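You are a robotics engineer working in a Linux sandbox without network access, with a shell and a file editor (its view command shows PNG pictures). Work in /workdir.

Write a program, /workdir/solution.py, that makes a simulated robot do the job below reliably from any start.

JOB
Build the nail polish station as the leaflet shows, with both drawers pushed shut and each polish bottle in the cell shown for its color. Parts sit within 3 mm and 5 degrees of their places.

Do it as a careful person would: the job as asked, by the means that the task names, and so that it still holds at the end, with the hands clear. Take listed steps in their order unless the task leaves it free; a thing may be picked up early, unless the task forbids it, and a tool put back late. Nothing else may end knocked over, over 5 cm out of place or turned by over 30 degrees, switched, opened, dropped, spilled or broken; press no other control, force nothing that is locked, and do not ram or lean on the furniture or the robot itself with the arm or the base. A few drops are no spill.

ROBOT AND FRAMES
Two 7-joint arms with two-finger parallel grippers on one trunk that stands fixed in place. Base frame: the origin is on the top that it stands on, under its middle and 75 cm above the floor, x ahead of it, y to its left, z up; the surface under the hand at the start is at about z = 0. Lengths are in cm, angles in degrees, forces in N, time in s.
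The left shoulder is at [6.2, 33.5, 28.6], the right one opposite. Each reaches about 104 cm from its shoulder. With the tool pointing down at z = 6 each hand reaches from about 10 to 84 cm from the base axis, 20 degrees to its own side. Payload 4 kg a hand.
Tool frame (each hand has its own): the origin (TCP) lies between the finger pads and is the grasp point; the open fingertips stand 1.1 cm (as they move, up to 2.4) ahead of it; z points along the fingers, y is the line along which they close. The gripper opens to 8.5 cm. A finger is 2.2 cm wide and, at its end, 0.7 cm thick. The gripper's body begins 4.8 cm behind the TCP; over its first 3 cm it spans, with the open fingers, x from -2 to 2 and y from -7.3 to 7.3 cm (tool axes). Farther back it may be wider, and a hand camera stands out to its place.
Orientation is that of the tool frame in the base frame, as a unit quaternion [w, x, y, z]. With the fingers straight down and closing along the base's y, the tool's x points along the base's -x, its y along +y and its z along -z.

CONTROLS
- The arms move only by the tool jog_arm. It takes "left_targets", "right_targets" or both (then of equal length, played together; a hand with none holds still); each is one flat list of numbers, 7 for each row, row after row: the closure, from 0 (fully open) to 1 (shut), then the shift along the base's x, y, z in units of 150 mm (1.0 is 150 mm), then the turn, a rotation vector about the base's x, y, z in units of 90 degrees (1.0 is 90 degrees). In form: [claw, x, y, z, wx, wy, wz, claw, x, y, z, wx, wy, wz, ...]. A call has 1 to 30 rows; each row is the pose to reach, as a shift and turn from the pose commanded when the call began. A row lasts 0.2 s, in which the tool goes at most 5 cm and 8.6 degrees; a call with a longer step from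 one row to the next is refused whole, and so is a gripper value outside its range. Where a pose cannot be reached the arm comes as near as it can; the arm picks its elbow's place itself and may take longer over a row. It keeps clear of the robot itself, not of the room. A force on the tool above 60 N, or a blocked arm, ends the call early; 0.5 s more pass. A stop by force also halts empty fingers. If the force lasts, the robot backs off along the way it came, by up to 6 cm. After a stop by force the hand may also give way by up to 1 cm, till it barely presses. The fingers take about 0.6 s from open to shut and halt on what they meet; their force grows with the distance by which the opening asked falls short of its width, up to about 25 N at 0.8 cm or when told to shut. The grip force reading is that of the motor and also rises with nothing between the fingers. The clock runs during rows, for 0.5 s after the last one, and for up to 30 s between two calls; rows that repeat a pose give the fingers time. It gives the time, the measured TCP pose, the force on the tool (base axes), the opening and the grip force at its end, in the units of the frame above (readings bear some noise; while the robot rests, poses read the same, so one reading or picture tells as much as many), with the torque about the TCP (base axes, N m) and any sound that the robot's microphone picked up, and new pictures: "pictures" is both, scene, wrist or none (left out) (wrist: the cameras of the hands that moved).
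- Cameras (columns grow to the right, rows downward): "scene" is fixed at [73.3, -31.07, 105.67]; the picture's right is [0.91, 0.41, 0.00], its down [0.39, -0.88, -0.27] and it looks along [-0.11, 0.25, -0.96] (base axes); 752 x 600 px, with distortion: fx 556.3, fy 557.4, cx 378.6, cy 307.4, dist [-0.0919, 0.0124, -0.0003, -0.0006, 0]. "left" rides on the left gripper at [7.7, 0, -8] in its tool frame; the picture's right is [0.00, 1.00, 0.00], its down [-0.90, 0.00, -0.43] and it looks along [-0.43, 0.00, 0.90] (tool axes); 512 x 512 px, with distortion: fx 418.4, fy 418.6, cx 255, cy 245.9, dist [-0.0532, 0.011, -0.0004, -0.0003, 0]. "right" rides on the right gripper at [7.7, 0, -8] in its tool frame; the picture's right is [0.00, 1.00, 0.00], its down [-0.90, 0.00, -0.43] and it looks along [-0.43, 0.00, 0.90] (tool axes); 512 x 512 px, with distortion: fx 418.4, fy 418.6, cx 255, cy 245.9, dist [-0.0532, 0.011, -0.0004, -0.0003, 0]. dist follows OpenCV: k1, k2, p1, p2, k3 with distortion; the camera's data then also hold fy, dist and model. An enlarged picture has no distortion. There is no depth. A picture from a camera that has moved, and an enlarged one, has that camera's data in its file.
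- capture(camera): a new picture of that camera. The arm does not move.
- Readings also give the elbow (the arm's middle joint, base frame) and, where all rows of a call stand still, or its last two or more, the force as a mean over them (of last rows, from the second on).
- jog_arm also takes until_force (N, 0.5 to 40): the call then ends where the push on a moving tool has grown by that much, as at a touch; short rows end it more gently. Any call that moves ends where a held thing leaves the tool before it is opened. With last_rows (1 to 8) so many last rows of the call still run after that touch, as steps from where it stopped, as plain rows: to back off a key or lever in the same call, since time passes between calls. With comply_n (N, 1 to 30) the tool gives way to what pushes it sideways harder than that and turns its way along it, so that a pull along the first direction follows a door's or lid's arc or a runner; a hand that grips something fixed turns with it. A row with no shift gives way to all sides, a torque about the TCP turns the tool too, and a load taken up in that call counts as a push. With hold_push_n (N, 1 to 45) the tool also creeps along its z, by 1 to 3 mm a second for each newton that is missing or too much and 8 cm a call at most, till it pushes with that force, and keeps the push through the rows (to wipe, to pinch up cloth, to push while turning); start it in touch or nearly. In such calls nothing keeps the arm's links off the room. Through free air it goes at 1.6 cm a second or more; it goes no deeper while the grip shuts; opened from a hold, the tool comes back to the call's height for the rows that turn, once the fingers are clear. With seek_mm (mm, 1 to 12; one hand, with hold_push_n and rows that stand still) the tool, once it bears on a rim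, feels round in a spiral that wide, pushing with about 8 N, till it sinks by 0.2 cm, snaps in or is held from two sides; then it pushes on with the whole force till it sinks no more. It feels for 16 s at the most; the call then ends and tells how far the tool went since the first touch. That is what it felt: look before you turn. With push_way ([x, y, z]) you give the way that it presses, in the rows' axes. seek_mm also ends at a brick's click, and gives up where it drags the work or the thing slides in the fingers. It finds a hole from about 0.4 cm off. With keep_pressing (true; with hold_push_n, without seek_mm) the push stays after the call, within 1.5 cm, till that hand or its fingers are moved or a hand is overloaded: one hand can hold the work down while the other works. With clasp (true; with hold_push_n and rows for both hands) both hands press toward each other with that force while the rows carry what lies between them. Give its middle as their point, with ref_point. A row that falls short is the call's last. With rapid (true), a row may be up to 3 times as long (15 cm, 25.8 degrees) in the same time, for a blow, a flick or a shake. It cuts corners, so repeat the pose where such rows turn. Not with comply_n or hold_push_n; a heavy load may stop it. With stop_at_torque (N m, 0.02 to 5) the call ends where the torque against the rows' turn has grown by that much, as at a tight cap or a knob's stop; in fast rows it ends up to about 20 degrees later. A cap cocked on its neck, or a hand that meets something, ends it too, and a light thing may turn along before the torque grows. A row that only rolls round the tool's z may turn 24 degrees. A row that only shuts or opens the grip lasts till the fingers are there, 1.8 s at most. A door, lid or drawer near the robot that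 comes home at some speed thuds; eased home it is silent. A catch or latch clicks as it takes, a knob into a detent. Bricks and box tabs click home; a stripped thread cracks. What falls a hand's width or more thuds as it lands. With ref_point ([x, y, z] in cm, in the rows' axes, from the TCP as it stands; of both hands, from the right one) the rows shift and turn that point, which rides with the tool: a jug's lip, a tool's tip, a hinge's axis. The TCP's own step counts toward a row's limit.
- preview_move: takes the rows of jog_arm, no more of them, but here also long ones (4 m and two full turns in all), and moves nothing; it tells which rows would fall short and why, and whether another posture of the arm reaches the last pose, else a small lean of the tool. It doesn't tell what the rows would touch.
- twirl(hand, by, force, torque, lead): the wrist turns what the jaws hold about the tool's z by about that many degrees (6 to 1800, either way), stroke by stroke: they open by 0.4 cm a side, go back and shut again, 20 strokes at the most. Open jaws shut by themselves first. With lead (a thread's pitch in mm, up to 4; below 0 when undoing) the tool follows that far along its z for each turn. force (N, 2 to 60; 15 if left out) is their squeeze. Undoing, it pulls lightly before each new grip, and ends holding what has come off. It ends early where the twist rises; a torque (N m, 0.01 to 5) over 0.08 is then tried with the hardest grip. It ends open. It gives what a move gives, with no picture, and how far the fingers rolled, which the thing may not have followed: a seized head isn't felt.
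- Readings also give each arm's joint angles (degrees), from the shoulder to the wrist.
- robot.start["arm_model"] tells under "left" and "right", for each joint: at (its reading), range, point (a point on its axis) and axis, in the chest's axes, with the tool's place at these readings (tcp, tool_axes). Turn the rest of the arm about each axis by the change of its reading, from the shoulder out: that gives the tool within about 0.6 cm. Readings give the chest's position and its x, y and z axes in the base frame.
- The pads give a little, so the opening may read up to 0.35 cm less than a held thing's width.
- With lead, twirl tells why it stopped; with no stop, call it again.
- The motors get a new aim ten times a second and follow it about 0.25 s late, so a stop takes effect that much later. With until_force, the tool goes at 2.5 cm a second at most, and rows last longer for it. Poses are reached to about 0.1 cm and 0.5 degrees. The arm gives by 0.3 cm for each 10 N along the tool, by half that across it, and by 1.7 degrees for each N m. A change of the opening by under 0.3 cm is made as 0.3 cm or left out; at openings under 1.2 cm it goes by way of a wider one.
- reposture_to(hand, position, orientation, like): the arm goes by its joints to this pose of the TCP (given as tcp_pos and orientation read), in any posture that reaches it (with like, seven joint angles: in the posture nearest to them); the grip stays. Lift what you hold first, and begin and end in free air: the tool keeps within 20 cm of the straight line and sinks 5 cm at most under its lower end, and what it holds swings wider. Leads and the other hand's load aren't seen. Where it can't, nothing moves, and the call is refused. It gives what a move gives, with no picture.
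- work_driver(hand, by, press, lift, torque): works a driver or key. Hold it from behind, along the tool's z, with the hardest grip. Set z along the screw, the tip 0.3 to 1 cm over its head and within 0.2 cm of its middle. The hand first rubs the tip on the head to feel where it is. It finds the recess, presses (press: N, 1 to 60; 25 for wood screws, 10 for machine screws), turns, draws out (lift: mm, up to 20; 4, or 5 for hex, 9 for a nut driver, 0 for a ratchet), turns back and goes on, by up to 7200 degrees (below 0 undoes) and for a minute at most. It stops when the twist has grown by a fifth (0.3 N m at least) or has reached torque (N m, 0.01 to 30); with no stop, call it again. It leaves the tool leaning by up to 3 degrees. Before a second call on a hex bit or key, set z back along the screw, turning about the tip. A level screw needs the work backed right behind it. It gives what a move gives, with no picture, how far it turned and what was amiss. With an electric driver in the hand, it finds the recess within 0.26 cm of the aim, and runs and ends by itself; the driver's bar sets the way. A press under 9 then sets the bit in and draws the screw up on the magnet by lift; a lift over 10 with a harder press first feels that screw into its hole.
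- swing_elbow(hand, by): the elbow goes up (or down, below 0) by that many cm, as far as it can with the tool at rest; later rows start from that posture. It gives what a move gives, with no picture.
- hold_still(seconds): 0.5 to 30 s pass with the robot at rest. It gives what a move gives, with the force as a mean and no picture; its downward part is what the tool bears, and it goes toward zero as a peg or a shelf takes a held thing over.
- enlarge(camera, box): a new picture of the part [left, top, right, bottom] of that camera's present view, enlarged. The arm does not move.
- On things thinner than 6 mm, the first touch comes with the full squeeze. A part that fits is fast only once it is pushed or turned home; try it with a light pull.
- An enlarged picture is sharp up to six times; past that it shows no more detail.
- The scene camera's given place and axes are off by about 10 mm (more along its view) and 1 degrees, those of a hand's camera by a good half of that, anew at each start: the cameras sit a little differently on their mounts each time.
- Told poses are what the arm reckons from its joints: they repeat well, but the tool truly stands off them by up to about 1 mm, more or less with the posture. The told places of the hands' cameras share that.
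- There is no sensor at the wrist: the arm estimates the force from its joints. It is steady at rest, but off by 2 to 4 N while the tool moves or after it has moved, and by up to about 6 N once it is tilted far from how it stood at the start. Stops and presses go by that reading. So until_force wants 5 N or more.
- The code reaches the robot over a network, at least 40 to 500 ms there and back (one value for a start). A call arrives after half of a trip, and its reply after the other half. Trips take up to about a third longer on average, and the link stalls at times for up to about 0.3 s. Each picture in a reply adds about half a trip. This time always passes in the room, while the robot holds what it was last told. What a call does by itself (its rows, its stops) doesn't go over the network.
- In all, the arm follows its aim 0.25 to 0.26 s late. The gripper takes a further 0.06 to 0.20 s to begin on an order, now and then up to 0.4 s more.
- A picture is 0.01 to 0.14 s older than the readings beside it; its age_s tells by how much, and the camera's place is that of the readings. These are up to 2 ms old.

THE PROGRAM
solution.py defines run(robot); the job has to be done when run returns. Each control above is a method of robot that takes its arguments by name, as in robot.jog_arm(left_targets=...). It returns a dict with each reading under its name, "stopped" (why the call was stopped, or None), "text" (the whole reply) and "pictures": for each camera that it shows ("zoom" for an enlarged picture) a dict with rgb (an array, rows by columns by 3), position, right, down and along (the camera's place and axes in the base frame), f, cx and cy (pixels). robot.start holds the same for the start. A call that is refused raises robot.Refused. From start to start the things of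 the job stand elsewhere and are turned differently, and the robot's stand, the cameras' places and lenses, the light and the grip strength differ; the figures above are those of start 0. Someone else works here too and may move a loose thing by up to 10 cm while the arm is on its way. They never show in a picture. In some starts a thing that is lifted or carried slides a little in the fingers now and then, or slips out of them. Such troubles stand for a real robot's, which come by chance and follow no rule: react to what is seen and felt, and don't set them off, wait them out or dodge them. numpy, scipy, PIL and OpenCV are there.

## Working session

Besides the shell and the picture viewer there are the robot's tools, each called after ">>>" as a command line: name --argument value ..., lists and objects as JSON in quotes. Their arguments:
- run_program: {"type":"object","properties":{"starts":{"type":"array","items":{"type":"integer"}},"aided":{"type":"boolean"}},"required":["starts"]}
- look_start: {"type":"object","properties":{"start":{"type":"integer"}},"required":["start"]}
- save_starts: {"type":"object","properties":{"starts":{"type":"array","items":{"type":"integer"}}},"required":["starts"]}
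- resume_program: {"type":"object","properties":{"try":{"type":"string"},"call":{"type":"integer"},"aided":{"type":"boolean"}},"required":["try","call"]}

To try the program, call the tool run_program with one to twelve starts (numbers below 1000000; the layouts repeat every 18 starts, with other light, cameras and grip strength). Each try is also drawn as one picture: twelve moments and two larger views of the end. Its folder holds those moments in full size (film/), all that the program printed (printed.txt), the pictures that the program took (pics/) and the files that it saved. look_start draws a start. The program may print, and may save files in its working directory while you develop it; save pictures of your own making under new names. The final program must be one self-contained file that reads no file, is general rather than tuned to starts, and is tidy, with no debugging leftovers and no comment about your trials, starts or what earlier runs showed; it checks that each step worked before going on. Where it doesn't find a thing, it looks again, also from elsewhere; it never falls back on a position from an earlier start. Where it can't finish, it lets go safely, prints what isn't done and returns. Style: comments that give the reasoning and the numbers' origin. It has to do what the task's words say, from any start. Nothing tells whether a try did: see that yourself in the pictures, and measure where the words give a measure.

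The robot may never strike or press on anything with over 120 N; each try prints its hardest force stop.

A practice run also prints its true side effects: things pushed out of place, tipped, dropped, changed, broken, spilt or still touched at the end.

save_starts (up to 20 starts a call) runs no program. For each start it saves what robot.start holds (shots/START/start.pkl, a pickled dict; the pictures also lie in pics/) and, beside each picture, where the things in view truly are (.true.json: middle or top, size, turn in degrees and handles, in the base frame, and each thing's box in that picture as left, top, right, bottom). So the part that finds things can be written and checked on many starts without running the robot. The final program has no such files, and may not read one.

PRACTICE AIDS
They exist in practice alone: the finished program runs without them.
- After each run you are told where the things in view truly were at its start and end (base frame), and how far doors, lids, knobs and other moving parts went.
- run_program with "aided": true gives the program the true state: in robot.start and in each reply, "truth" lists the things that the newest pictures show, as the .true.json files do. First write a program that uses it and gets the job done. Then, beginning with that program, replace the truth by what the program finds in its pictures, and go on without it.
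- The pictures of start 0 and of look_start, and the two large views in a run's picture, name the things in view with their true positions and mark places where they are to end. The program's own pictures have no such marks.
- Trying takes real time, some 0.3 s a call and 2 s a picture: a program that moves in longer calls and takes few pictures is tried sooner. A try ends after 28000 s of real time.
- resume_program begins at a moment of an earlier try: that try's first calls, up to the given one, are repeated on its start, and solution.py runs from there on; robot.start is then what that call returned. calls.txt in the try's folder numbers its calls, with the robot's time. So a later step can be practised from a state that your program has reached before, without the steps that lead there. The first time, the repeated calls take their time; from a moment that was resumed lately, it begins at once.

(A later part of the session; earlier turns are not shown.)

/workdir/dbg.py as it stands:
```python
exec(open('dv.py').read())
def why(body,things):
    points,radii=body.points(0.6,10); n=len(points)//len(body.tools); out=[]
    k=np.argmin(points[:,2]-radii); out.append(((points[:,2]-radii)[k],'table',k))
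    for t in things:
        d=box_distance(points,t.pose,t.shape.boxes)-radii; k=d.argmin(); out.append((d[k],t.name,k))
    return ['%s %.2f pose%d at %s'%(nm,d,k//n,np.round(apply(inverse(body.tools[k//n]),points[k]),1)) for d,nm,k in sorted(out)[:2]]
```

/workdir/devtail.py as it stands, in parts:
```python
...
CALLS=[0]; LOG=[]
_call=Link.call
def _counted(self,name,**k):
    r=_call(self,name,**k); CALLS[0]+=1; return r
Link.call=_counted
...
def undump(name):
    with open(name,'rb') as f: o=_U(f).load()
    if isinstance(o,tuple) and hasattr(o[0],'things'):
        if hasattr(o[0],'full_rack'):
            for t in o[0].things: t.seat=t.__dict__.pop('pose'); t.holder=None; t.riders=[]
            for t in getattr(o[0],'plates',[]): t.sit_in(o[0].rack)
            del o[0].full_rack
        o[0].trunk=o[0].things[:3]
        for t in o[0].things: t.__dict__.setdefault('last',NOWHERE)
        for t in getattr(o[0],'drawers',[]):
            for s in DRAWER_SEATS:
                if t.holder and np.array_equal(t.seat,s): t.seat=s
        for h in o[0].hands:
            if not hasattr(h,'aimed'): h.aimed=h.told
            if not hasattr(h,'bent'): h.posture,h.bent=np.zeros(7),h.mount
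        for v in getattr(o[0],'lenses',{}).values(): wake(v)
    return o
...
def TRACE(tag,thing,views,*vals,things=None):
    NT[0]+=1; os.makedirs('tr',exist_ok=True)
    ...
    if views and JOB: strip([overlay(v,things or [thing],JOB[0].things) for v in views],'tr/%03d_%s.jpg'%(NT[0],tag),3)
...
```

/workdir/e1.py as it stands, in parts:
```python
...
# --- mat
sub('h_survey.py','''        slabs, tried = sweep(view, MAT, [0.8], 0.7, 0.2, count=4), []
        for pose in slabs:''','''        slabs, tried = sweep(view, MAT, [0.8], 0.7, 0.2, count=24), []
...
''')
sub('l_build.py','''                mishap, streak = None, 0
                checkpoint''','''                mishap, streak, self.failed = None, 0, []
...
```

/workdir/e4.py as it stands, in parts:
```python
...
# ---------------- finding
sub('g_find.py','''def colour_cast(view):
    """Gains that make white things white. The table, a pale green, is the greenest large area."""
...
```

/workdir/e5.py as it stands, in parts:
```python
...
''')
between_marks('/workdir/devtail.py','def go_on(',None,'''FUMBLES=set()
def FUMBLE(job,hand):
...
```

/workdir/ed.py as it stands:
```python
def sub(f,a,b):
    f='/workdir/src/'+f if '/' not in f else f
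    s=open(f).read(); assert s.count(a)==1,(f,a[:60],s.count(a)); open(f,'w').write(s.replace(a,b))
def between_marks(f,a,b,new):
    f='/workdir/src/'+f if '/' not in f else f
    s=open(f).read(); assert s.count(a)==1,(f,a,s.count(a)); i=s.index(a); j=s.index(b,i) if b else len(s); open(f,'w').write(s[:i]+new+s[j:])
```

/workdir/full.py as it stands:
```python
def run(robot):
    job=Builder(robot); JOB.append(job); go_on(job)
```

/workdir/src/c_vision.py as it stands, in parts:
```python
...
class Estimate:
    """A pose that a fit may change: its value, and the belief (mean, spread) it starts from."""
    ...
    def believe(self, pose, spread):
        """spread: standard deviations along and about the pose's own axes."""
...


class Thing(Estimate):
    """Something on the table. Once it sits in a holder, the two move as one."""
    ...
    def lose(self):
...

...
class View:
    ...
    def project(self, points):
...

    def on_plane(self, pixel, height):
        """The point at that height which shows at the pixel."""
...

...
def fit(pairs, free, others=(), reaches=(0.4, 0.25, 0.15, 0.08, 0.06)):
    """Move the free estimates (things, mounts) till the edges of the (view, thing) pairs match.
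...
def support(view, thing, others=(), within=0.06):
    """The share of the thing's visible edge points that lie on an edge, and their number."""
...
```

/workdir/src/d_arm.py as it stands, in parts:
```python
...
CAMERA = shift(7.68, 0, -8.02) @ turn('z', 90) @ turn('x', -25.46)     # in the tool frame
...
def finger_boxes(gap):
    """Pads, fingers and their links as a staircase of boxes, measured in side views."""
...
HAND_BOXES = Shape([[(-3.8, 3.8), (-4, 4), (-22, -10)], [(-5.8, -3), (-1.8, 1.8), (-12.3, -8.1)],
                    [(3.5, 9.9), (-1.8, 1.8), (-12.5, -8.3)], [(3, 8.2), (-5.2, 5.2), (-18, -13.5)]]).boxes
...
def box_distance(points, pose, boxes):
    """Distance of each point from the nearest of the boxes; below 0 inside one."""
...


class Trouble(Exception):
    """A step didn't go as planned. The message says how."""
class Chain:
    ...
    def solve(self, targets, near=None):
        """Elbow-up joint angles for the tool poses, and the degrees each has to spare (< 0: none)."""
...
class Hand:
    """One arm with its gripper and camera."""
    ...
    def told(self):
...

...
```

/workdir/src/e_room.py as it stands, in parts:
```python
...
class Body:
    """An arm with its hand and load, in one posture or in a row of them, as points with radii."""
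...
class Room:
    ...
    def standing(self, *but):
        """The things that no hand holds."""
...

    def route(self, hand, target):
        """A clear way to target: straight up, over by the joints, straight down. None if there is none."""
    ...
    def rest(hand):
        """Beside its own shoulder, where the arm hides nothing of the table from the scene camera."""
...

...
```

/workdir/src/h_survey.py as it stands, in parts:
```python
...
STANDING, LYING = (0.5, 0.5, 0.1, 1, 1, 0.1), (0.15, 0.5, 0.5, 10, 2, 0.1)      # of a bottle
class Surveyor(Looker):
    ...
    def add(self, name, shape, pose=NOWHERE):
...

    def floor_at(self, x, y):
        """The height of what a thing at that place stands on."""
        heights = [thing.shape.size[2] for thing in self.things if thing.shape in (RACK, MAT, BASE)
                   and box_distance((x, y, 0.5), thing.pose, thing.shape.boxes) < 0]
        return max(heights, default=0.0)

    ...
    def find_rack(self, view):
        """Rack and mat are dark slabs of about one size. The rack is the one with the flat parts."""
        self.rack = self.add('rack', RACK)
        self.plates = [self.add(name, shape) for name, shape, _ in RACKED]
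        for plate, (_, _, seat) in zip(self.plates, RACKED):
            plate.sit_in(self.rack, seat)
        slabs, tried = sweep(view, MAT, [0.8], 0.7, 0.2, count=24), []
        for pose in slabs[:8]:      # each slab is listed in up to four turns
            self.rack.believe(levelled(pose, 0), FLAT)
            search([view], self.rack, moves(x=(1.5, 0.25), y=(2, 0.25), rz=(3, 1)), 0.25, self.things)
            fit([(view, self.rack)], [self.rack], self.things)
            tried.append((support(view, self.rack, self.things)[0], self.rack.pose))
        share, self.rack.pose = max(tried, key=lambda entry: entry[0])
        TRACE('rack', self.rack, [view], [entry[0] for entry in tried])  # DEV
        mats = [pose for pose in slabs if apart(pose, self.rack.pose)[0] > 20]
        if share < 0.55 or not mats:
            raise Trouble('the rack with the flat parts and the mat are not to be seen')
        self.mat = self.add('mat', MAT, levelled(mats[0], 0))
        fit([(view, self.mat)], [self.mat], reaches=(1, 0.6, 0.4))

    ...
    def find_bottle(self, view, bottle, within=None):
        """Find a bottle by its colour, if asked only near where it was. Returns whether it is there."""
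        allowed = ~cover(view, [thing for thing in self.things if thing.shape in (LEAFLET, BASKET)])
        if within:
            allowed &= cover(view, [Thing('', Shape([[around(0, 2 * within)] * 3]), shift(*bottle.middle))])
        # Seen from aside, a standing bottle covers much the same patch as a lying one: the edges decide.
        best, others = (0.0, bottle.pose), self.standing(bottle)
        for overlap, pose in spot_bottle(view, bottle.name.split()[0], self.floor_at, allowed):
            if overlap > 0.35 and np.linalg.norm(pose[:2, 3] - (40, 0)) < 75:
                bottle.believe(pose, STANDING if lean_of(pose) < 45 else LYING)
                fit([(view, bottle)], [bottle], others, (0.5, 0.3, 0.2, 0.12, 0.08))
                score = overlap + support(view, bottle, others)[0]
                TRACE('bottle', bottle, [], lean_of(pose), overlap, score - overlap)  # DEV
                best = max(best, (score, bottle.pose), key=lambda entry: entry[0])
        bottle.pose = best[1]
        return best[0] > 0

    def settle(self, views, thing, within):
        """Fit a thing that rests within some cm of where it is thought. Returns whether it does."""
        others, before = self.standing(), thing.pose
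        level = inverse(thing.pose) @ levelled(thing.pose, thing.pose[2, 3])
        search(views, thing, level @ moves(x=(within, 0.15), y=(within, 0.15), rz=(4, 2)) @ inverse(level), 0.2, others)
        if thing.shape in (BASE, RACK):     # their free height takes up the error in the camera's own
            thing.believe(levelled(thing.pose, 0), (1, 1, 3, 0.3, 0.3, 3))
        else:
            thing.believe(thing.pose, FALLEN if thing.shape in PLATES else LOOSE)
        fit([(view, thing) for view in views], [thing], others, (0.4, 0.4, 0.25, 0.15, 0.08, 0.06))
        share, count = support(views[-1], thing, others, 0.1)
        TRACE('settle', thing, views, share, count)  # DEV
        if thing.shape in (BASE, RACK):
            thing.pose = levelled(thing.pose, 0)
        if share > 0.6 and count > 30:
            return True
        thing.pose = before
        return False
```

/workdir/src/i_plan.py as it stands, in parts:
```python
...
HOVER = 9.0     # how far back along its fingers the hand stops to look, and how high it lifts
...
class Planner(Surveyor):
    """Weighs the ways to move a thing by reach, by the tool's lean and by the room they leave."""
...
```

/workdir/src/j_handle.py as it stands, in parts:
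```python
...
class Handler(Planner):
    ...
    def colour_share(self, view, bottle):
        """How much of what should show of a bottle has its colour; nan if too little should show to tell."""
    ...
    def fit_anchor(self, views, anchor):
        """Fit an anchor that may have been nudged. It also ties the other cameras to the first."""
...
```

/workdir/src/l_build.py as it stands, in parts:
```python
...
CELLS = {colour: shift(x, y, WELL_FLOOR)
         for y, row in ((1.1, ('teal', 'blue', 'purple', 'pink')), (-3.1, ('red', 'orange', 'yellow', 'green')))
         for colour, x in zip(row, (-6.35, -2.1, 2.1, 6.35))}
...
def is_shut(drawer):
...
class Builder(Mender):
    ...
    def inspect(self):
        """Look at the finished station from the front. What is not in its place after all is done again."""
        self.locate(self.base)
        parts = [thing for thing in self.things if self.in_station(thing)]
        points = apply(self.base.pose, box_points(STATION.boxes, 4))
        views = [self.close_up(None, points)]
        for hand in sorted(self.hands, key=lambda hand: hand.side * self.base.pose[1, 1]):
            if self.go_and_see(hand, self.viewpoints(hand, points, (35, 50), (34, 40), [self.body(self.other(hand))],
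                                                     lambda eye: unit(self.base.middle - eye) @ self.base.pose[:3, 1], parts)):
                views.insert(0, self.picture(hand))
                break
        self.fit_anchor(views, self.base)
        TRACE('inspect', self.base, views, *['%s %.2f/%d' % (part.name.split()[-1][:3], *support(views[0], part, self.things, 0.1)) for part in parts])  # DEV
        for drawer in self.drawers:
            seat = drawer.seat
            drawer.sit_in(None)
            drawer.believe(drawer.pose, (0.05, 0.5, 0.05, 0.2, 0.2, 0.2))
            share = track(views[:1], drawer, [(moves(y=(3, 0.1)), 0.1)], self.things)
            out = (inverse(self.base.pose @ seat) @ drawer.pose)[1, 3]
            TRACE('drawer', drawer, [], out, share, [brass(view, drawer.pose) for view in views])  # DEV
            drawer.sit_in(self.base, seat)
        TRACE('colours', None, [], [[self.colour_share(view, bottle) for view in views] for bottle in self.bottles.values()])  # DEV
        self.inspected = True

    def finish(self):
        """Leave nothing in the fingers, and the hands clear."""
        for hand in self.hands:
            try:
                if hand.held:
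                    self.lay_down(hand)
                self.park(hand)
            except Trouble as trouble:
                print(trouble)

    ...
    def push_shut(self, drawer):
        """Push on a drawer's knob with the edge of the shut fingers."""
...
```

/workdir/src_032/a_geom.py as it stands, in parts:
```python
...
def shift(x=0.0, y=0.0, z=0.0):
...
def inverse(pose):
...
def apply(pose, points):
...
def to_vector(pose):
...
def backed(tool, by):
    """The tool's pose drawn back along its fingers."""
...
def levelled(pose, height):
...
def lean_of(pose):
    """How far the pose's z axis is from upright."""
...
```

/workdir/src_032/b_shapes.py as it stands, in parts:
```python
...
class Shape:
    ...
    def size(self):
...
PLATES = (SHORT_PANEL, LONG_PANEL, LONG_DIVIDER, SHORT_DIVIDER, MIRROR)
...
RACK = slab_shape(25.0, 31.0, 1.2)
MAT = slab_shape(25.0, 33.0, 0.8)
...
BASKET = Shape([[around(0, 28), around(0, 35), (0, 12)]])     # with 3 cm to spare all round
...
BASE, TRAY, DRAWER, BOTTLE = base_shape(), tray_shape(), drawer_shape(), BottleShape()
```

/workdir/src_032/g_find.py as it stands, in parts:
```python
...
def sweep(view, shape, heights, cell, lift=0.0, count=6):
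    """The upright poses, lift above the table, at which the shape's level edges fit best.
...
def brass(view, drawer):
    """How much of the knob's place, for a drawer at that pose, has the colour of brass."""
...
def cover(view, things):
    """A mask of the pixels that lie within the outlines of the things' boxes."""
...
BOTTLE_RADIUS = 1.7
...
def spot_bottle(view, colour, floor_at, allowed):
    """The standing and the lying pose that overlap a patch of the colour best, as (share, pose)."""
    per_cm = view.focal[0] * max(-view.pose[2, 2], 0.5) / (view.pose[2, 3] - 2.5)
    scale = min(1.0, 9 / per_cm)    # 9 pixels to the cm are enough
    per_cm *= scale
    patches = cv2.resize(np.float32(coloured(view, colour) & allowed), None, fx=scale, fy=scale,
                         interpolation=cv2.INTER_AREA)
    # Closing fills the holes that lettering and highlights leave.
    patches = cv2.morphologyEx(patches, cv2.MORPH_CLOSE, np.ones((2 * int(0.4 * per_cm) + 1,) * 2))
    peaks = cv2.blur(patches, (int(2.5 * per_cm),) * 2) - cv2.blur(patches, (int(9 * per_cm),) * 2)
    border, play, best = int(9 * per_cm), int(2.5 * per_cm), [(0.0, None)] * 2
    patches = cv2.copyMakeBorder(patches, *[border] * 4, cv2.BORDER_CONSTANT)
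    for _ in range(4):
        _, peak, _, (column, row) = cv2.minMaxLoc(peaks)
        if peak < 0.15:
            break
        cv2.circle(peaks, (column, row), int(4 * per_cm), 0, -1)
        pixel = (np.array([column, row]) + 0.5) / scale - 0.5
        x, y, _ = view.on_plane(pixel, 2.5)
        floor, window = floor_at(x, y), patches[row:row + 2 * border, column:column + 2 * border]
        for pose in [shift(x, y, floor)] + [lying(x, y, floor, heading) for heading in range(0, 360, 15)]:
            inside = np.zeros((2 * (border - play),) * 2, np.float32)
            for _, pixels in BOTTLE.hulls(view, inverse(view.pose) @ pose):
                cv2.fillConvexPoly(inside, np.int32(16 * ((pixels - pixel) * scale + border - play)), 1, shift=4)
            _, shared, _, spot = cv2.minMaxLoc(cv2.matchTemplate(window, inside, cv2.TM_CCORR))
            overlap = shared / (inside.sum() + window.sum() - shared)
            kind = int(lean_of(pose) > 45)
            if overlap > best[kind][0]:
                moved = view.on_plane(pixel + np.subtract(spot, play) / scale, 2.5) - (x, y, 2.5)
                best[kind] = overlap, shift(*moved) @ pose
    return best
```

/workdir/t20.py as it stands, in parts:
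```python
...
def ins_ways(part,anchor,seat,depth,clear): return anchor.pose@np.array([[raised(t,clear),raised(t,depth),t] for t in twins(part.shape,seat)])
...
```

```bash
cd /workdir && cat > e2.py <<'E'
from ed import *
sub('g_find.py','''    """The standing and the lying pose that overlap a patch of the colour best, as (share, pose)."""''',
'''    """The poses that overlap a patch of the colour best, as (share, pose): standing, cap away, cap nearer."""''')
sub('g_find.py','[(0.0, None)] * 2','[(0.0, None)] * 3')
sub('g_find.py','''            kind = int(lean_of(pose) > 45)
''','''            kind = 0 if lean_of(pose) < 45 else 1 + int(pose[:3, 2] @ (view.pose - pose)[:3, 3] > 0)
''')
sub('h_survey.py','''    def floor_at(self, x, y):
        """The height of what a thing at that place stands on."""
        heights = [thing.shape.size[2] for thing in self.things if thing.shape in (RACK, MAT, BASE)
                   and box_distance((x, y, 0.5), thing.pose, thing.shape.boxes) < 0]''',
'''    def floor_at(self, x, y, margin=0.0):
        """The height of what a thing at that place stands on."""
        heights = [thing.shape.size[2] for thing in self.things if thing.shape in (RACK, MAT, BASE)
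                   and box_distance((x, y, 0.5), thing.pose, thing.shape.boxes) < margin]''')
between_marks('h_survey.py','''        best, others = (0.0, bottle.pose), self.standing(bottle)''','''    def settle(''','''        best, others = (0.0, bottle.pose), self.standing(bottle)
        guesses = [(overlap, self.grounded(view, pose)) for overlap, pose
                   in spot_bottle(view, bottle.name.split()[0], self.floor_at, allowed) if overlap > 0.35]
        if within and guesses:
            guesses.append((max(overlap for overlap, _ in guesses), bottle.pose))
        for overlap, pose in guesses:
            if np.linalg.norm(pose[:2, 3] - (40, 0)) < 75:      # things beyond the table have colours too
                bottle.believe(pose, STANDING if lean_of(pose) < 45 else LYING)
                fit([(view, bottle)], [bottle], others, (0.5, 0.3, 0.2, 0.12, 0.08))
                score = overlap + support(view, bottle, others)[0]
                TRACE('bottle', bottle, [], lean_of(pose), overlap, score - overlap)  # DEV
                best = max(best, (score, bottle.pose), key=lambda entry: entry[0])
        bottle.pose = best[1]
        return best[0] > 0

    def grounded(self, view, pose):
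        """A bottle's pose, slid along the line of sight till it rests on what is there."""
        flask, height = apply(pose, (0, 0, 2)), 2.0 if lean_of(pose) < 45 else BOTTLE_RADIUS
        x, y, _ = view.on_plane(view.project(flask), height + 1)
        # One that stands beside a slab keeps its radius away from it: the line is drawn half way.
        return shift(*view.on_plane(view.project(flask), height + self.floor_at(x, y, BOTTLE_RADIUS / 2)) - flask) @ pose

''')
between_marks('l_build.py','''        for drawer in self.drawers:
            seat = drawer.seat
''','''    def finish(''','''        for drawer in self.drawers:
            # White on white, its front tells little; but a drawer that has come out takes its knob along.
            outs = np.arange(0, 8, 0.25)
            shares = np.array([np.mean([brass(view, drawer.pose @ shift(0, -out)) for view in views]) for out in outs])
            TRACE('drawer', drawer, [], shares[:10])  # DEV
            if shares[0] < shares.max() - 0.35:
                drawer.seat = drawer.seat @ shift(0, -outs[shares.argmax()] - 0.5)
                raise Trouble('a drawer has come out again')
        for bottle in self.bottles.values():
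            shares = [share for share in (self.colour_share(view, bottle) for view in views) if not np.isnan(share)]
            if max(shares, default=1) < 0.3:
                bottle.lose()
                raise Trouble(f'the {bottle.name} is not in its cell')
        self.inspected = True

''')
sub('../devtail.py' if False else '/workdir/devtail.py','''    r=_call(self,name,**k); CALLS[0]+=1; return r''','''    try: r=_call(self,name,**k)
    finally: CALLS[0]+=1
    if r.get('stopped') and 'as much as was asked' not in r['stopped']:
        import traceback; TRACE('STOP',None,[],'/'.join(f.name for f in traceback.extract_stack()[-6:-1]),r['stopped'][:200])
    return r''')
sub('/workdir/devtail.py','''        o[0].trunk=o[0].things[:3]
''','''        o[0].trunk=o[0].things[:3]
        if not hasattr(o[0],'at_rest'): o[0].failed=[]; o[0].at_rest={h.name:Body(h,h.chain.solve(o[0].rest(h))[0]) for h in o[0].hands}
''')
E
python3 e2.py; grep -n "Refused\|refus" runs/032_start32/calls.txt | head -3; grep -n "refused" runs/032_start32/trace.txt | cut -c1-150; sed -n '/^5[0-9][0-9] /p' runs/032_start32/calls.txt | head -0; ls runs/032_start23/pics | head -20 | tr '\n' ' '; ls runs/032_start23/ck*; cat runs/032_start23/trace.txt | cut -c1-120 | head -20
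```

```text
60:60 c61 t157 trouble  the robot refused jog_arm: row 1 steps farther than a row can; nothing moved
804:804 c880 t1849 refused  [45 50.3 -1.2 46.3 16.1 92.4 57.1] [45.82 64.28 -3.76 32 -11.89 74.75 -121.43]
937:937 c1116 t2421 refused  [5.1 65.1 -15.4 34.7 -44.9 89.7 100.3] [50.06 20.95 4.78 97.58 22.93 38.15 132.3]
000_left.json 000_left.png 000_right.json 000_right.png 000_scene.json 000_scene.png 008_scene.json 008_scene.png 009_scene.json 009_scene.png 010_zoom.json 010_zoom.png 016_left.json 016_left.png 018_left.json 018_left.png 021_left.json 021_left.png 023_left.json 023_left.png runs/032_start23/ck_32.pkl
runs/032_start23/ck_61.pkl
runs/032_start23/ck_90.pkl
1 c8 t20 settle base 1.0 644
2 c18 t55 seen base 1.0
3 c18 t55 seen base 1.0
4 c18 t55 seen base 1.0
5 c18 t55 seen base 1.0
6 c18 t55 calibrate base [-0.34 0.69 0.66 -0.67 -0.11 -0.16] [47.61 -3.76 0.04 -0.25 0.04 91.49] [1 1 1 0.99 0.97 1 1 1]
7 c28 t94 seen base 1.0
8 c28 t94 seen base 0.98
9 c28 t94 seen base 1.0
10 c28 t94 seen base 1.0
11 c28 t94 calibrate base [-0.69 0.09 1.72 -0.63 0.02 0.07] [47.64 -3.53 -0.05 0.06 0.11 91.34] [1 0.95 0.97 1 1 1 1 1]
12 c31 t106 rack rack [0.92 0.36 0.33 0.28]
13 c32 t106 trouble  the rack with the flat parts and the mat are not to be seen
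14 c32 t106 CK  trouble
15 c37 t110 settle base 1.0 644
16 c47 t145 seen base 1.0
17 c47 t145 seen base 1.0
18 c47 t145 seen base 1.0
19 c47 t145 seen base 1.0
20 c47 t145 calibrate base [-0.34 0.69 0.64 -0.67 -0.1 -0.19] [47.61 -3.78 0.06 -0.23 0.11 91.52] [1 0.99 1 0.99 1 1 1 1
```

```bash
cd /workdir && python3 - <<'E'
from ed import *
sub('/workdir/devtail.py','''    try: r=_call(self,name,**k)
    finally: CALLS[0]+=1
''','''    r=_call(self,name,**k); CALLS[0]+=1
''')
E
cat > t26.py <<'E'
exec(open('t20.py').read().split("if __name__")[0])
def lastck(run): return sorted([f for f in os.listdir(run) if f.startswith('ck_')],key=lambda f:int(f[3:-4]))
# (a) rack and mat
for s in (18,20,21,23,24,25,28,29,30,31,32,33):
    run=f'032_start{s}'
    c=int([l for l in open(f'runs/{run}/trace.txt') if ' rack rack' in l][0].split()[1][1:])
    job,_=undump(f'runs/{run}/'+lastck(f'runs/{run}')[0]); was=getattr(job,'mat',None)
    job.things=[t for t in job.things if t.shape not in (RACK,MAT,*PLATES,TRAY,DRAWER,BOTTLE,BASKET)]
    v=pic(run,'%03d_scene'%c,cast=job.scene_cast); t0=time.time(); job.find_rack(v)
    print(s,to_vector(job.rack.pose)[[0,1,5]],to_vector(job.mat.pose)[[0,1,5]],was and to_vector(was.pose)[[0,1,5]],'%.2f'%support(v,job.mat,within=0.3)[0],round(time.time()-t0))
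E
python3 t26.py
```

```text
Traceback (most recent call last):
  File "/workdir/t26.py", line 9, in <module>
    v=pic(run,'%03d_scene'%c,cast=job.scene_cast); t0=time.time(); job.find_rack(v)
  File "<string>", line 8, in pic
FileNotFoundError: [Errno 2] No such file or directory: 'runs/032_start18/pics/031_scene.json'
```

```bash
cd /workdir && cat > t27.py <<'E'
exec(open('t20.py').read().split("if __name__")[0])
def lastck(run): return sorted([f for f in os.listdir(run) if f.startswith('ck_')],key=lambda f:int(f[3:-4]))
# (e) reconcile
job,_=undump('runs/032_start32/ck_401.pkl'); print(sorted(os.listdir('runs/033_start32/pics'))[:8])
L,R=job.hands
names=[f[:-4] for f in sorted(os.listdir('runs/032_start32/pics')) if f.endswith('png') and 398<=int(f.split('_')[0])<=400]; print(names)
views=[pic('032_start32',names[0],Estimate(R.mount.pose,[.15]*3+[.2]*3)),pic('032_start32',names[1],Estimate(L.bent.pose,[.15]*3+[.2]*3))]
views[0].blockers.append((views[0].told@inverse(CAMERA),finger_boxes(0.4))); views[1].blockers+=[(views[0].told@inverse(CAMERA),np.r_[HAND_BOXES,finger_boxes(0.4)])]
def TRACE(tag,t,v,*a,**k): print(tag,*[np.round(x,2) for x in a])
job.fit_anchor(views,job.tray); print([support(v,job.tray,job.things,0.08) for v in views],to_vector(job.tray.pose))
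def TRACE(*a,**k): pass
# (c) 21
job,_=undump('runs/032_start21/ck_571.pkl'); t=job.bottles['orange']
ways=ins_ways(t,job.tray,CELLS['orange'],3,8.5)
for f in (job.plan,job.plan_handover):
    p=f(t,ways); print(f.__name__,p and (p.hand.name,to_vector(p.start@p.grip.tool),job.route(p.hand,backed(p.start@p.grip.tool,HOVER)) is not None))
# (b) 33
job,_=undump('runs/032_start33/'+lastck('runs/032_start33')[-1])
def stop(hand,gap): raise Trouble('would go')
Hand.set_gap=stop
_b=Planner.best_run
def br(self,*a):
    r=_b(self,*a); print('found',r and (r[0].name,r[1])); return r
Planner.best_run=br
try: job.push_shut(next(d for d in job.drawers if not is_shut(d)))
except Trouble as e: print(e)
# (f) brass
for s in (18,20,24,25,28,30,31,32):
    run=f'032_start{s}'; job,c=undump(f'runs/{run}/'+lastck(f'runs/{run}')[-1])
    names=[f[:-4] for f in sorted(os.listdir(f'runs/{run}/pics'),key=lambda f:int(f.split('_')[0])) if f.endswith('png')][-2:]
    h=job.hands['right' in names[1]]
    views=[pic(run,names[1],h.bent,h.cast),pic(run,names[0],Estimate(job.scene_mount.pose,(0.3, 0.3, 0.3, 0.15, 0.15, 0.3)),job.scene_cast)]
    job.fit_anchor(views,job.base)
    for d in job.drawers:
        sh=np.array([[brass(v,d.pose@shift(0,-o)) for v in views] for o in np.arange(0,8,0.25)])
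        print(s,sh[:6,0],sh[:6,1],sh[6:].max(axis=0))
E
python3 t27.py
```

```text
['451_right.json', '451_right.png', '452_zoom.json', '452_zoom.png', '455_right.json', '455_right.png', '456_zoom.json', '456_zoom.png']
['399_scene', '400_right']
reconcile 0.68 0.83 [0.46 -0.07 0.9 0.13 -0.11 -0.05]
[(0.8268590455049944, 901), (0.0, 0)] [51.79 -1.09 6.83 0.06 0.09 14.74]
plan None
plan_handover ('right', array([23.93, 31.47, 3.12, -71.82, -145.59, -12.06]), True)
found ('left', np.int64(7))
would go
18 [0.97 0.97 0.95 0.85 0.62 0.39] [0 0.04 0.19 0.42 0.65 0.75] [0.17 0.62]
18 [0.9 0.94 0.88 0.76 0.54 0.29] [0 0 0.12 0.4 0.63 0.78] [0.12 0.67]
20 [0.98 0.99 0.94 0.82 0.65 0.45] [1 0.8 0.6 0.4 0.2 0] [0.27 0]
20 [1 0.99 0.94 0.83 0.69 0.5] [1 0.8 0.6 0.4 0.1 0] [0.31 0]
24 [1 0.99 0.94 0.82 0.63 0.38] [1 0.8 0.59 0.3 0 0] [0.22 0]
24 [1 0.98 0.87 0.71 0.51 0.3] [1 0.8 0.49 0.2 0 0] [0.14 0]
25 [0.93 0.94 0.9 0.78 0.63 0.41] [0.93 0.7 0.45 0.21 0 0] [0.22 0]
25 [0.95 0.95 0.9 0.78 0.6 0.37] [0.93 0.7 0.42 0.2 0 0] [0.2 0]
28 [1 0.94 0.83 0.65 0.42 0.18] [1 0.85 0.58 0.34 0.1 0] [0.08 0]
28 [1 0.95 0.86 0.7 0.51 0.26] [0.98 0.86 0.58 0.34 0.1 0] [0.1 0]
30 [0.98 0.98 0.9 0.71 0.49 0.24] [0.79 0.91 0.66 0.41 0.18 0] [0.08 0]
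30 [0.97 0.96 0.85 0.68 0.42 0.22] [0.93 0.82 0.59 0.34 0.08 0] [0.07 0]
31 [0.99 1 0.94 0.86 0.71 0.52] [1 0.8 0.6 0.27 0 0] [0.3 0]
31 [1 1 0.96 0.86 0.7 0.52] [1 0.8 0.6 0.39 0 0] [0.3 0]
32 [1 0.98 0.88 0.72 0.51 0.28] [0.96 0.78 0.58 0.4 0.09 0] [0.1 0]
32 [1 0.96 0.86 0.7 0.48 0.22] [0.91 0.74 0.57 0.29 0 0] [0.1 0]
```

```bash
cd /workdir && python3 - <<'E'
from ed import *
sub('/workdir/t26.py',"""    v=pic(run,'%03d_scene'%c,cast=job.scene_cast);""","""    fs=sorted([f[:-4] for f in os.listdir(f'runs/{run}/pics') if f.endswith('png')],key=lambda f:int(f.split('_')[0]))[3:]
    k=next(i for i,f in enumerate(fs) if 'right' in f); v=pic(run,next(f for f in fs[k:] if 'scene' in f),cast=job.scene_cast);""")
sub('l_build.py','''        for drawer in self.drawers:
            # White on white''','''        for drawer in self.drawers if len(views) > 1 else ():       # from above, the tray may hide the knobs
            # White on white''')
sub('l_build.py','''np.array([np.mean([brass(view, drawer.pose @ shift(0, -out)) for view in views]) for out in outs])''','''np.array([brass(views[0], drawer.pose @ shift(0, -out)) for out in outs])''')
sub('l_build.py','shares.max() - 0.35','shares.max() - 0.2')
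E
python3 t26.py; cat > t27.py <<'E'
exec(open('t20.py').read().split("if __name__")[0])
job,_=undump('runs/032_start32/ck_401.pkl')
L,R=job.hands
views=[pic('033_start32','451_right',Estimate(R.mount.pose,[.15]*3+[.2]*3)),pic('033_start32','452_zoom',Estimate(L.bent.pose,[.15]*3+[.2]*3))]
views[0].blockers.append((views[0].told@inverse(CAMERA),finger_boxes(0.4))); views[1].blockers+=[(views[0].told@inverse(CAMERA),np.r_[HAND_BOXES,finger_boxes(0.4)])]
R.held.pose=views[0].told@inverse(CAMERA)@R.in_hand
def TRACE(tag,t,v,*a,**k): print(tag,*[np.round(x,2) for x in a])
job.fit_anchor(views,job.tray); print([support(v,job.tray,job.things,0.08) for v in views],to_vector(job.tray.pose))
E
python3 t27.py
```

```text
18 [46.7 -31.11 89.76] [45.73 24.56 91.46] [48.15 22.84 89.81] 0.66 2
20 [73.85 -24.2 135.19] [33.6 14.56 135.22] [31.85 14.77 135.16] 0.83 2
21 [71.58 -24.03 135.07] [31.33 14.63 134.97] [31.96 14.72 135.2] 0.88 2
23 [46.33 -32.82 90.63] [79.41 -34.53 0.69] None 0.54 2
24 [63.73 -16.8 134.93] [23.85 21.89 134.85] [24.76 21.78 134.81] 0.94 2
25 [70.95 -23.84 135.21] [30.58 14.97 135.16] [31.91 15.22 134.68] 0.84 2
28 [73.27 -25.13 135.08] [33.46 15.01 135.16] [32.01 14.88 135.84] 0.86 2
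29 [66.1 -16.59 135.27] [25.75 21.88 135.47] [24.95 22.09 134.57] 0.94 2
30 [69.18 -25.38 135.7] [27.5 13.42 136.85] [31.33 15.14 135.13] 0.81 2
31 [47.05 -31.69 90.67] [45.61 24.69 90.6] [48.08 22.86 90.1] 0.53 2
32 [50.77 -35.86 90.69] [47.57 21.53 94.33] [46.36 23.67 93.4] 0.84 2
33 [74.16 -24.4 134.8] [34.94 15.14 140.09] [32.67 15.58 140.36] 0.79 2
reconcile 0.9 0.98 [0.38 0.01 -0.01 0.13 0.17 -0.06]
[(0.9566115702479339, 484), (0.987146529562982, 778)] [49.83 0.27 5.72 0.11 0.35 13.29]
```

```bash
cd /workdir && cat > t28.py <<'E'
exec(open('t20.py').read().split("if __name__")[0])
run='032_start23'
fs=sorted([f[:-4] for f in os.listdir(f'runs/{run}/pics') if f.endswith('png')],key=lambda f:int(f.split('_')[0]))[3:]
k=next(i for i,f in enumerate(fs) if 'right' in f); v=pic(run,next(f for f in fs[k:] if 'scene' in f))
ps=sweep(v,MAT,[0.8],0.7,0.2,count=24); im=v.rgb.copy()
for i,p in enumerate(ps):
    print(i,to_vector(p)[[0,1,5]],end=';')
    c=v.project(apply(p,[(-12.5,-16.5,.8),(12.5,-16.5,.8),(12.5,16.5,.8),(-12.5,16.5,.8)])).astype(np.int32)
    if i<14: cv2.polylines(im,[c],True,(255,0,0),1); cv2.putText(im,str(i),tuple(c.mean(0).astype(int).tolist()),0,0.5,(255,255,0))
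cv2.imwrite('v/a.jpg',np.hstack([v.rgb,im])[...,::-1])
E
python3 t28.py
```

```text
0 [45.6 -32.9 90];1 [45.6 -32.9 -90];2 [49.24 -29.32 3];3 [49.24 -29.32 -177];4 [53.3 -32.9 90];5 [53.3 -32.9 -90];6 [79.2 -34.3 0];7 [79.2 -34.3 180];8 [78.5 33.6 0];9 [78.5 33.6 180];10 [49.64 -37.01 3];11 [49.64 -37.01 -177];12 [44.9 23.1 90];13 [44.9 23.1 -90];14 [49.13 27.23 177];15 [49.13 27.23 -3];16 [57.4 -31.99 96];17 [57.4 -31.99 -84];18 [46.28 -36.3 108];19 [46.28 -36.3 -72];20 [8.74 -51.18 6];21 [8.74 -51.18 -174];22 [44.92 -39.9 84];23 [44.92 -39.9 -96];
```

View /workdir/v/a.jpg

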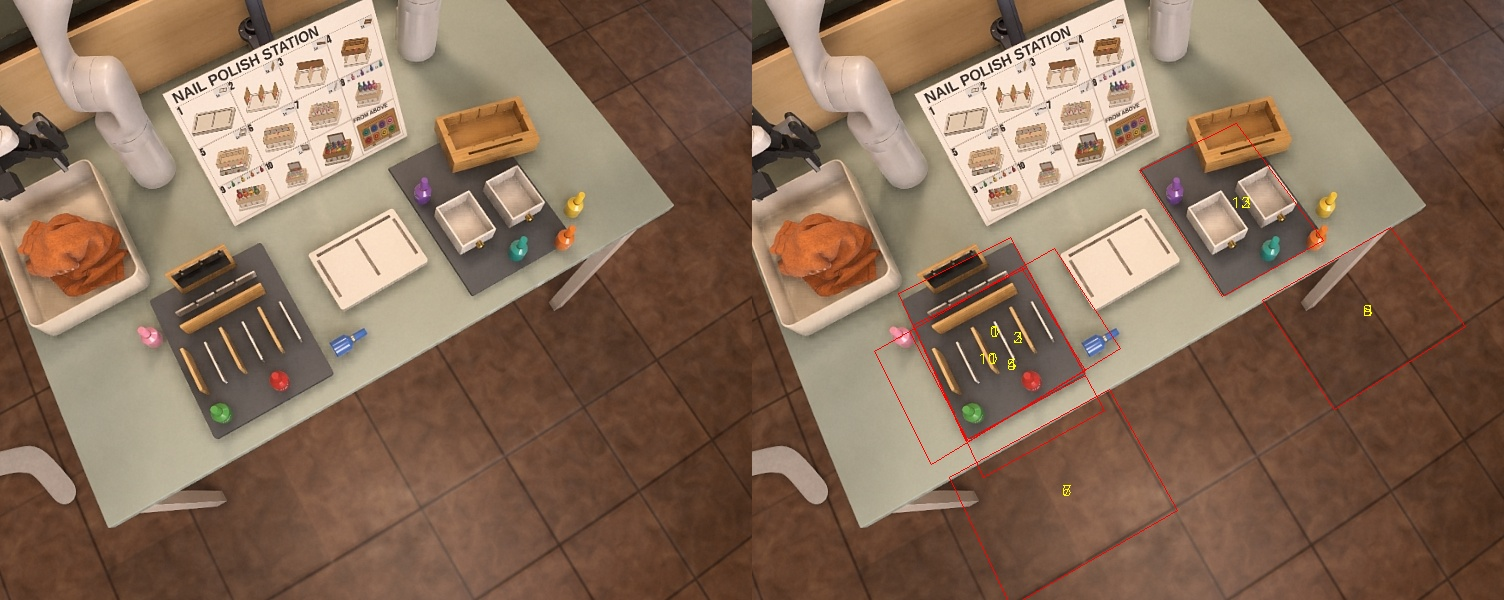

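```bash
cd /workdir && python3 - <<'E'
from ed import *
sub('h_survey.py','''        self.mat = self.add('mat', MAT, levelled(mats[0], 0))
''','''        # The table's edge against the dark floor looks like a slab's too. The mat has the rack's colour.
        logs = np.log(view.smooth + 4)
        logs -= np.median(logs[cover(view, [self.rack])], axis=0)
        slate = (np.abs(logs.mean(axis=2)) < 0.4) & (np.ptp(logs, axis=2) < 0.15)

        def likeness(pose):
            inside = cover(view, [Thing('mat', MAT, pose)])
            beside = (cv2.dilate(np.uint8(inside), np.ones((21, 21))) > 0) & ~inside
            return slate[inside].sum() - slate[beside].sum()

        TRACE('mats', None, [], sorted({int(likeness(pose)) for pose in mats}))  # DEV
        self.mat = self.add('mat', MAT, levelled(max(mats, key=likeness), 0))
''')
sub('/workdir/t26.py','# (a) rack and mat',"def TRACE(tag,t,v,*a,**k):\n    if tag=='mats': print(a,end=' ')")
E
python3 t26.py
```

```text
([-37, -4, 54, 80, 85, 89, 6797, 8821],) 18 [46.7 -31.11 89.76] [49.9 29 -0.23] [48.15 22.84 89.81] 0.54 2
([-215, -45, -18, 132, 333, 8983],) 20 [73.85 -24.2 135.19] [33.6 14.56 135.22] [31.85 14.77 135.16] 0.83 2
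([0, 7, 18, 2711, 6532, 9171],) 21 [71.58 -24.03 135.07] [31.33 14.63 134.97] [31.96 14.72 135.2] 0.88 2
([132, 428, 2629, 7177, 8267],) 23 [46.33 -32.82 90.63] [44.85 23.32 90.33] None 0.55 2
([-152, -11, -9, -8, 6893],) 24 [63.73 -16.8 134.93] [23.85 21.89 134.85] [24.76 21.78 134.81] 0.94 2
([-569, 464, 1568, 4716, 7818, 8221],) 25 [70.95 -23.84 135.21] [30.58 14.97 135.16] [31.91 15.22 134.68] 0.84 2
([-158, -86, 4028, 9539, 11010, 11237, 14444],) 28 [73.27 -25.13 135.08] [33.46 15.01 135.16] [32.01 14.88 135.84] 0.86 2
([675, 1768, 5418, 5744, 7983, 8600, 9098],) 29 [66.1 -16.59 135.27] [25.75 21.88 135.47] [24.95 22.09 134.57] 0.94 2
([3355, 3752, 4029, 6038, 6189, 6528],) 30 [69.18 -25.38 135.7] [27.5 13.42 136.85] [31.33 15.14 135.13] 0.81 2
([-6, 1, 17, 25, 9095, 10727],) 31 [47.05 -31.69 90.67] [45.61 24.69 90.6] [48.08 22.86 90.1] 0.53 2
([20, 70, 1424, 6329, 10260],) 32 [50.77 -35.86 90.69] [47.57 21.53 94.33] [46.36 23.67 93.4] 0.84 2
([2937, 8085, 8616, 8806, 10223],) 33 [74.16 -24.4 134.8] [34.94 15.14 140.09] [32.67 15.58 140.36] 0.79 2
```

```bash
cd /workdir && python3 - <<'E'
from ed import *
sub('h_survey.py','''        TRACE('mats', None, [], sorted({int(likeness(pose)) for pose in mats}))  # DEV
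        self.mat = self.add('mat', MAT, levelled(max(mats, key=likeness), 0))
''','''        alike = np.array([likeness(pose) for pose in mats])
        self.mat = self.add('mat', MAT, levelled(mats[np.argmax(alike >= 0.6 * alike.max())], 0))
''')
E
python3 t26.py && ./mk.sh full.py && rm -rf src_034 && cp -r src src_034 && python3 -c "
import ast;ast.parse(open('/workdir/solution.py').read())"
```

```text
18 [46.7 -31.11 89.76] [45.73 24.56 91.46] [48.15 22.84 89.81] 0.66 2
20 [73.85 -24.2 135.19] [33.6 14.56 135.22] [31.85 14.77 135.16] 0.83 2
21 [71.58 -24.03 135.07] [31.33 14.63 134.97] [31.96 14.72 135.2] 0.88 2
23 [46.33 -32.82 90.63] [44.85 23.32 90.33] None 0.55 2
24 [63.73 -16.8 134.93] [23.85 21.89 134.85] [24.76 21.78 134.81] 0.94 2
25 [70.95 -23.84 135.21] [30.58 14.97 135.16] [31.91 15.22 134.68] 0.84 2
28 [73.27 -25.13 135.08] [33.46 15.01 135.16] [32.01 14.88 135.84] 0.86 2
29 [66.1 -16.59 135.27] [25.75 21.88 135.47] [24.95 22.09 134.57] 0.94 2
30 [69.18 -25.38 135.7] [27.5 13.42 136.85] [31.33 15.14 135.13] 0.81 2
31 [47.05 -31.69 90.67] [45.61 24.69 90.6] [48.08 22.86 90.1] 0.53 2
32 [50.77 -35.86 90.69] [47.57 21.53 94.33] [46.36 23.67 93.4] 0.84 2
33 [74.16 -24.4 134.8] [34.94 15.14 140.09] [32.67 15.58 140.36] 0.79 2
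```

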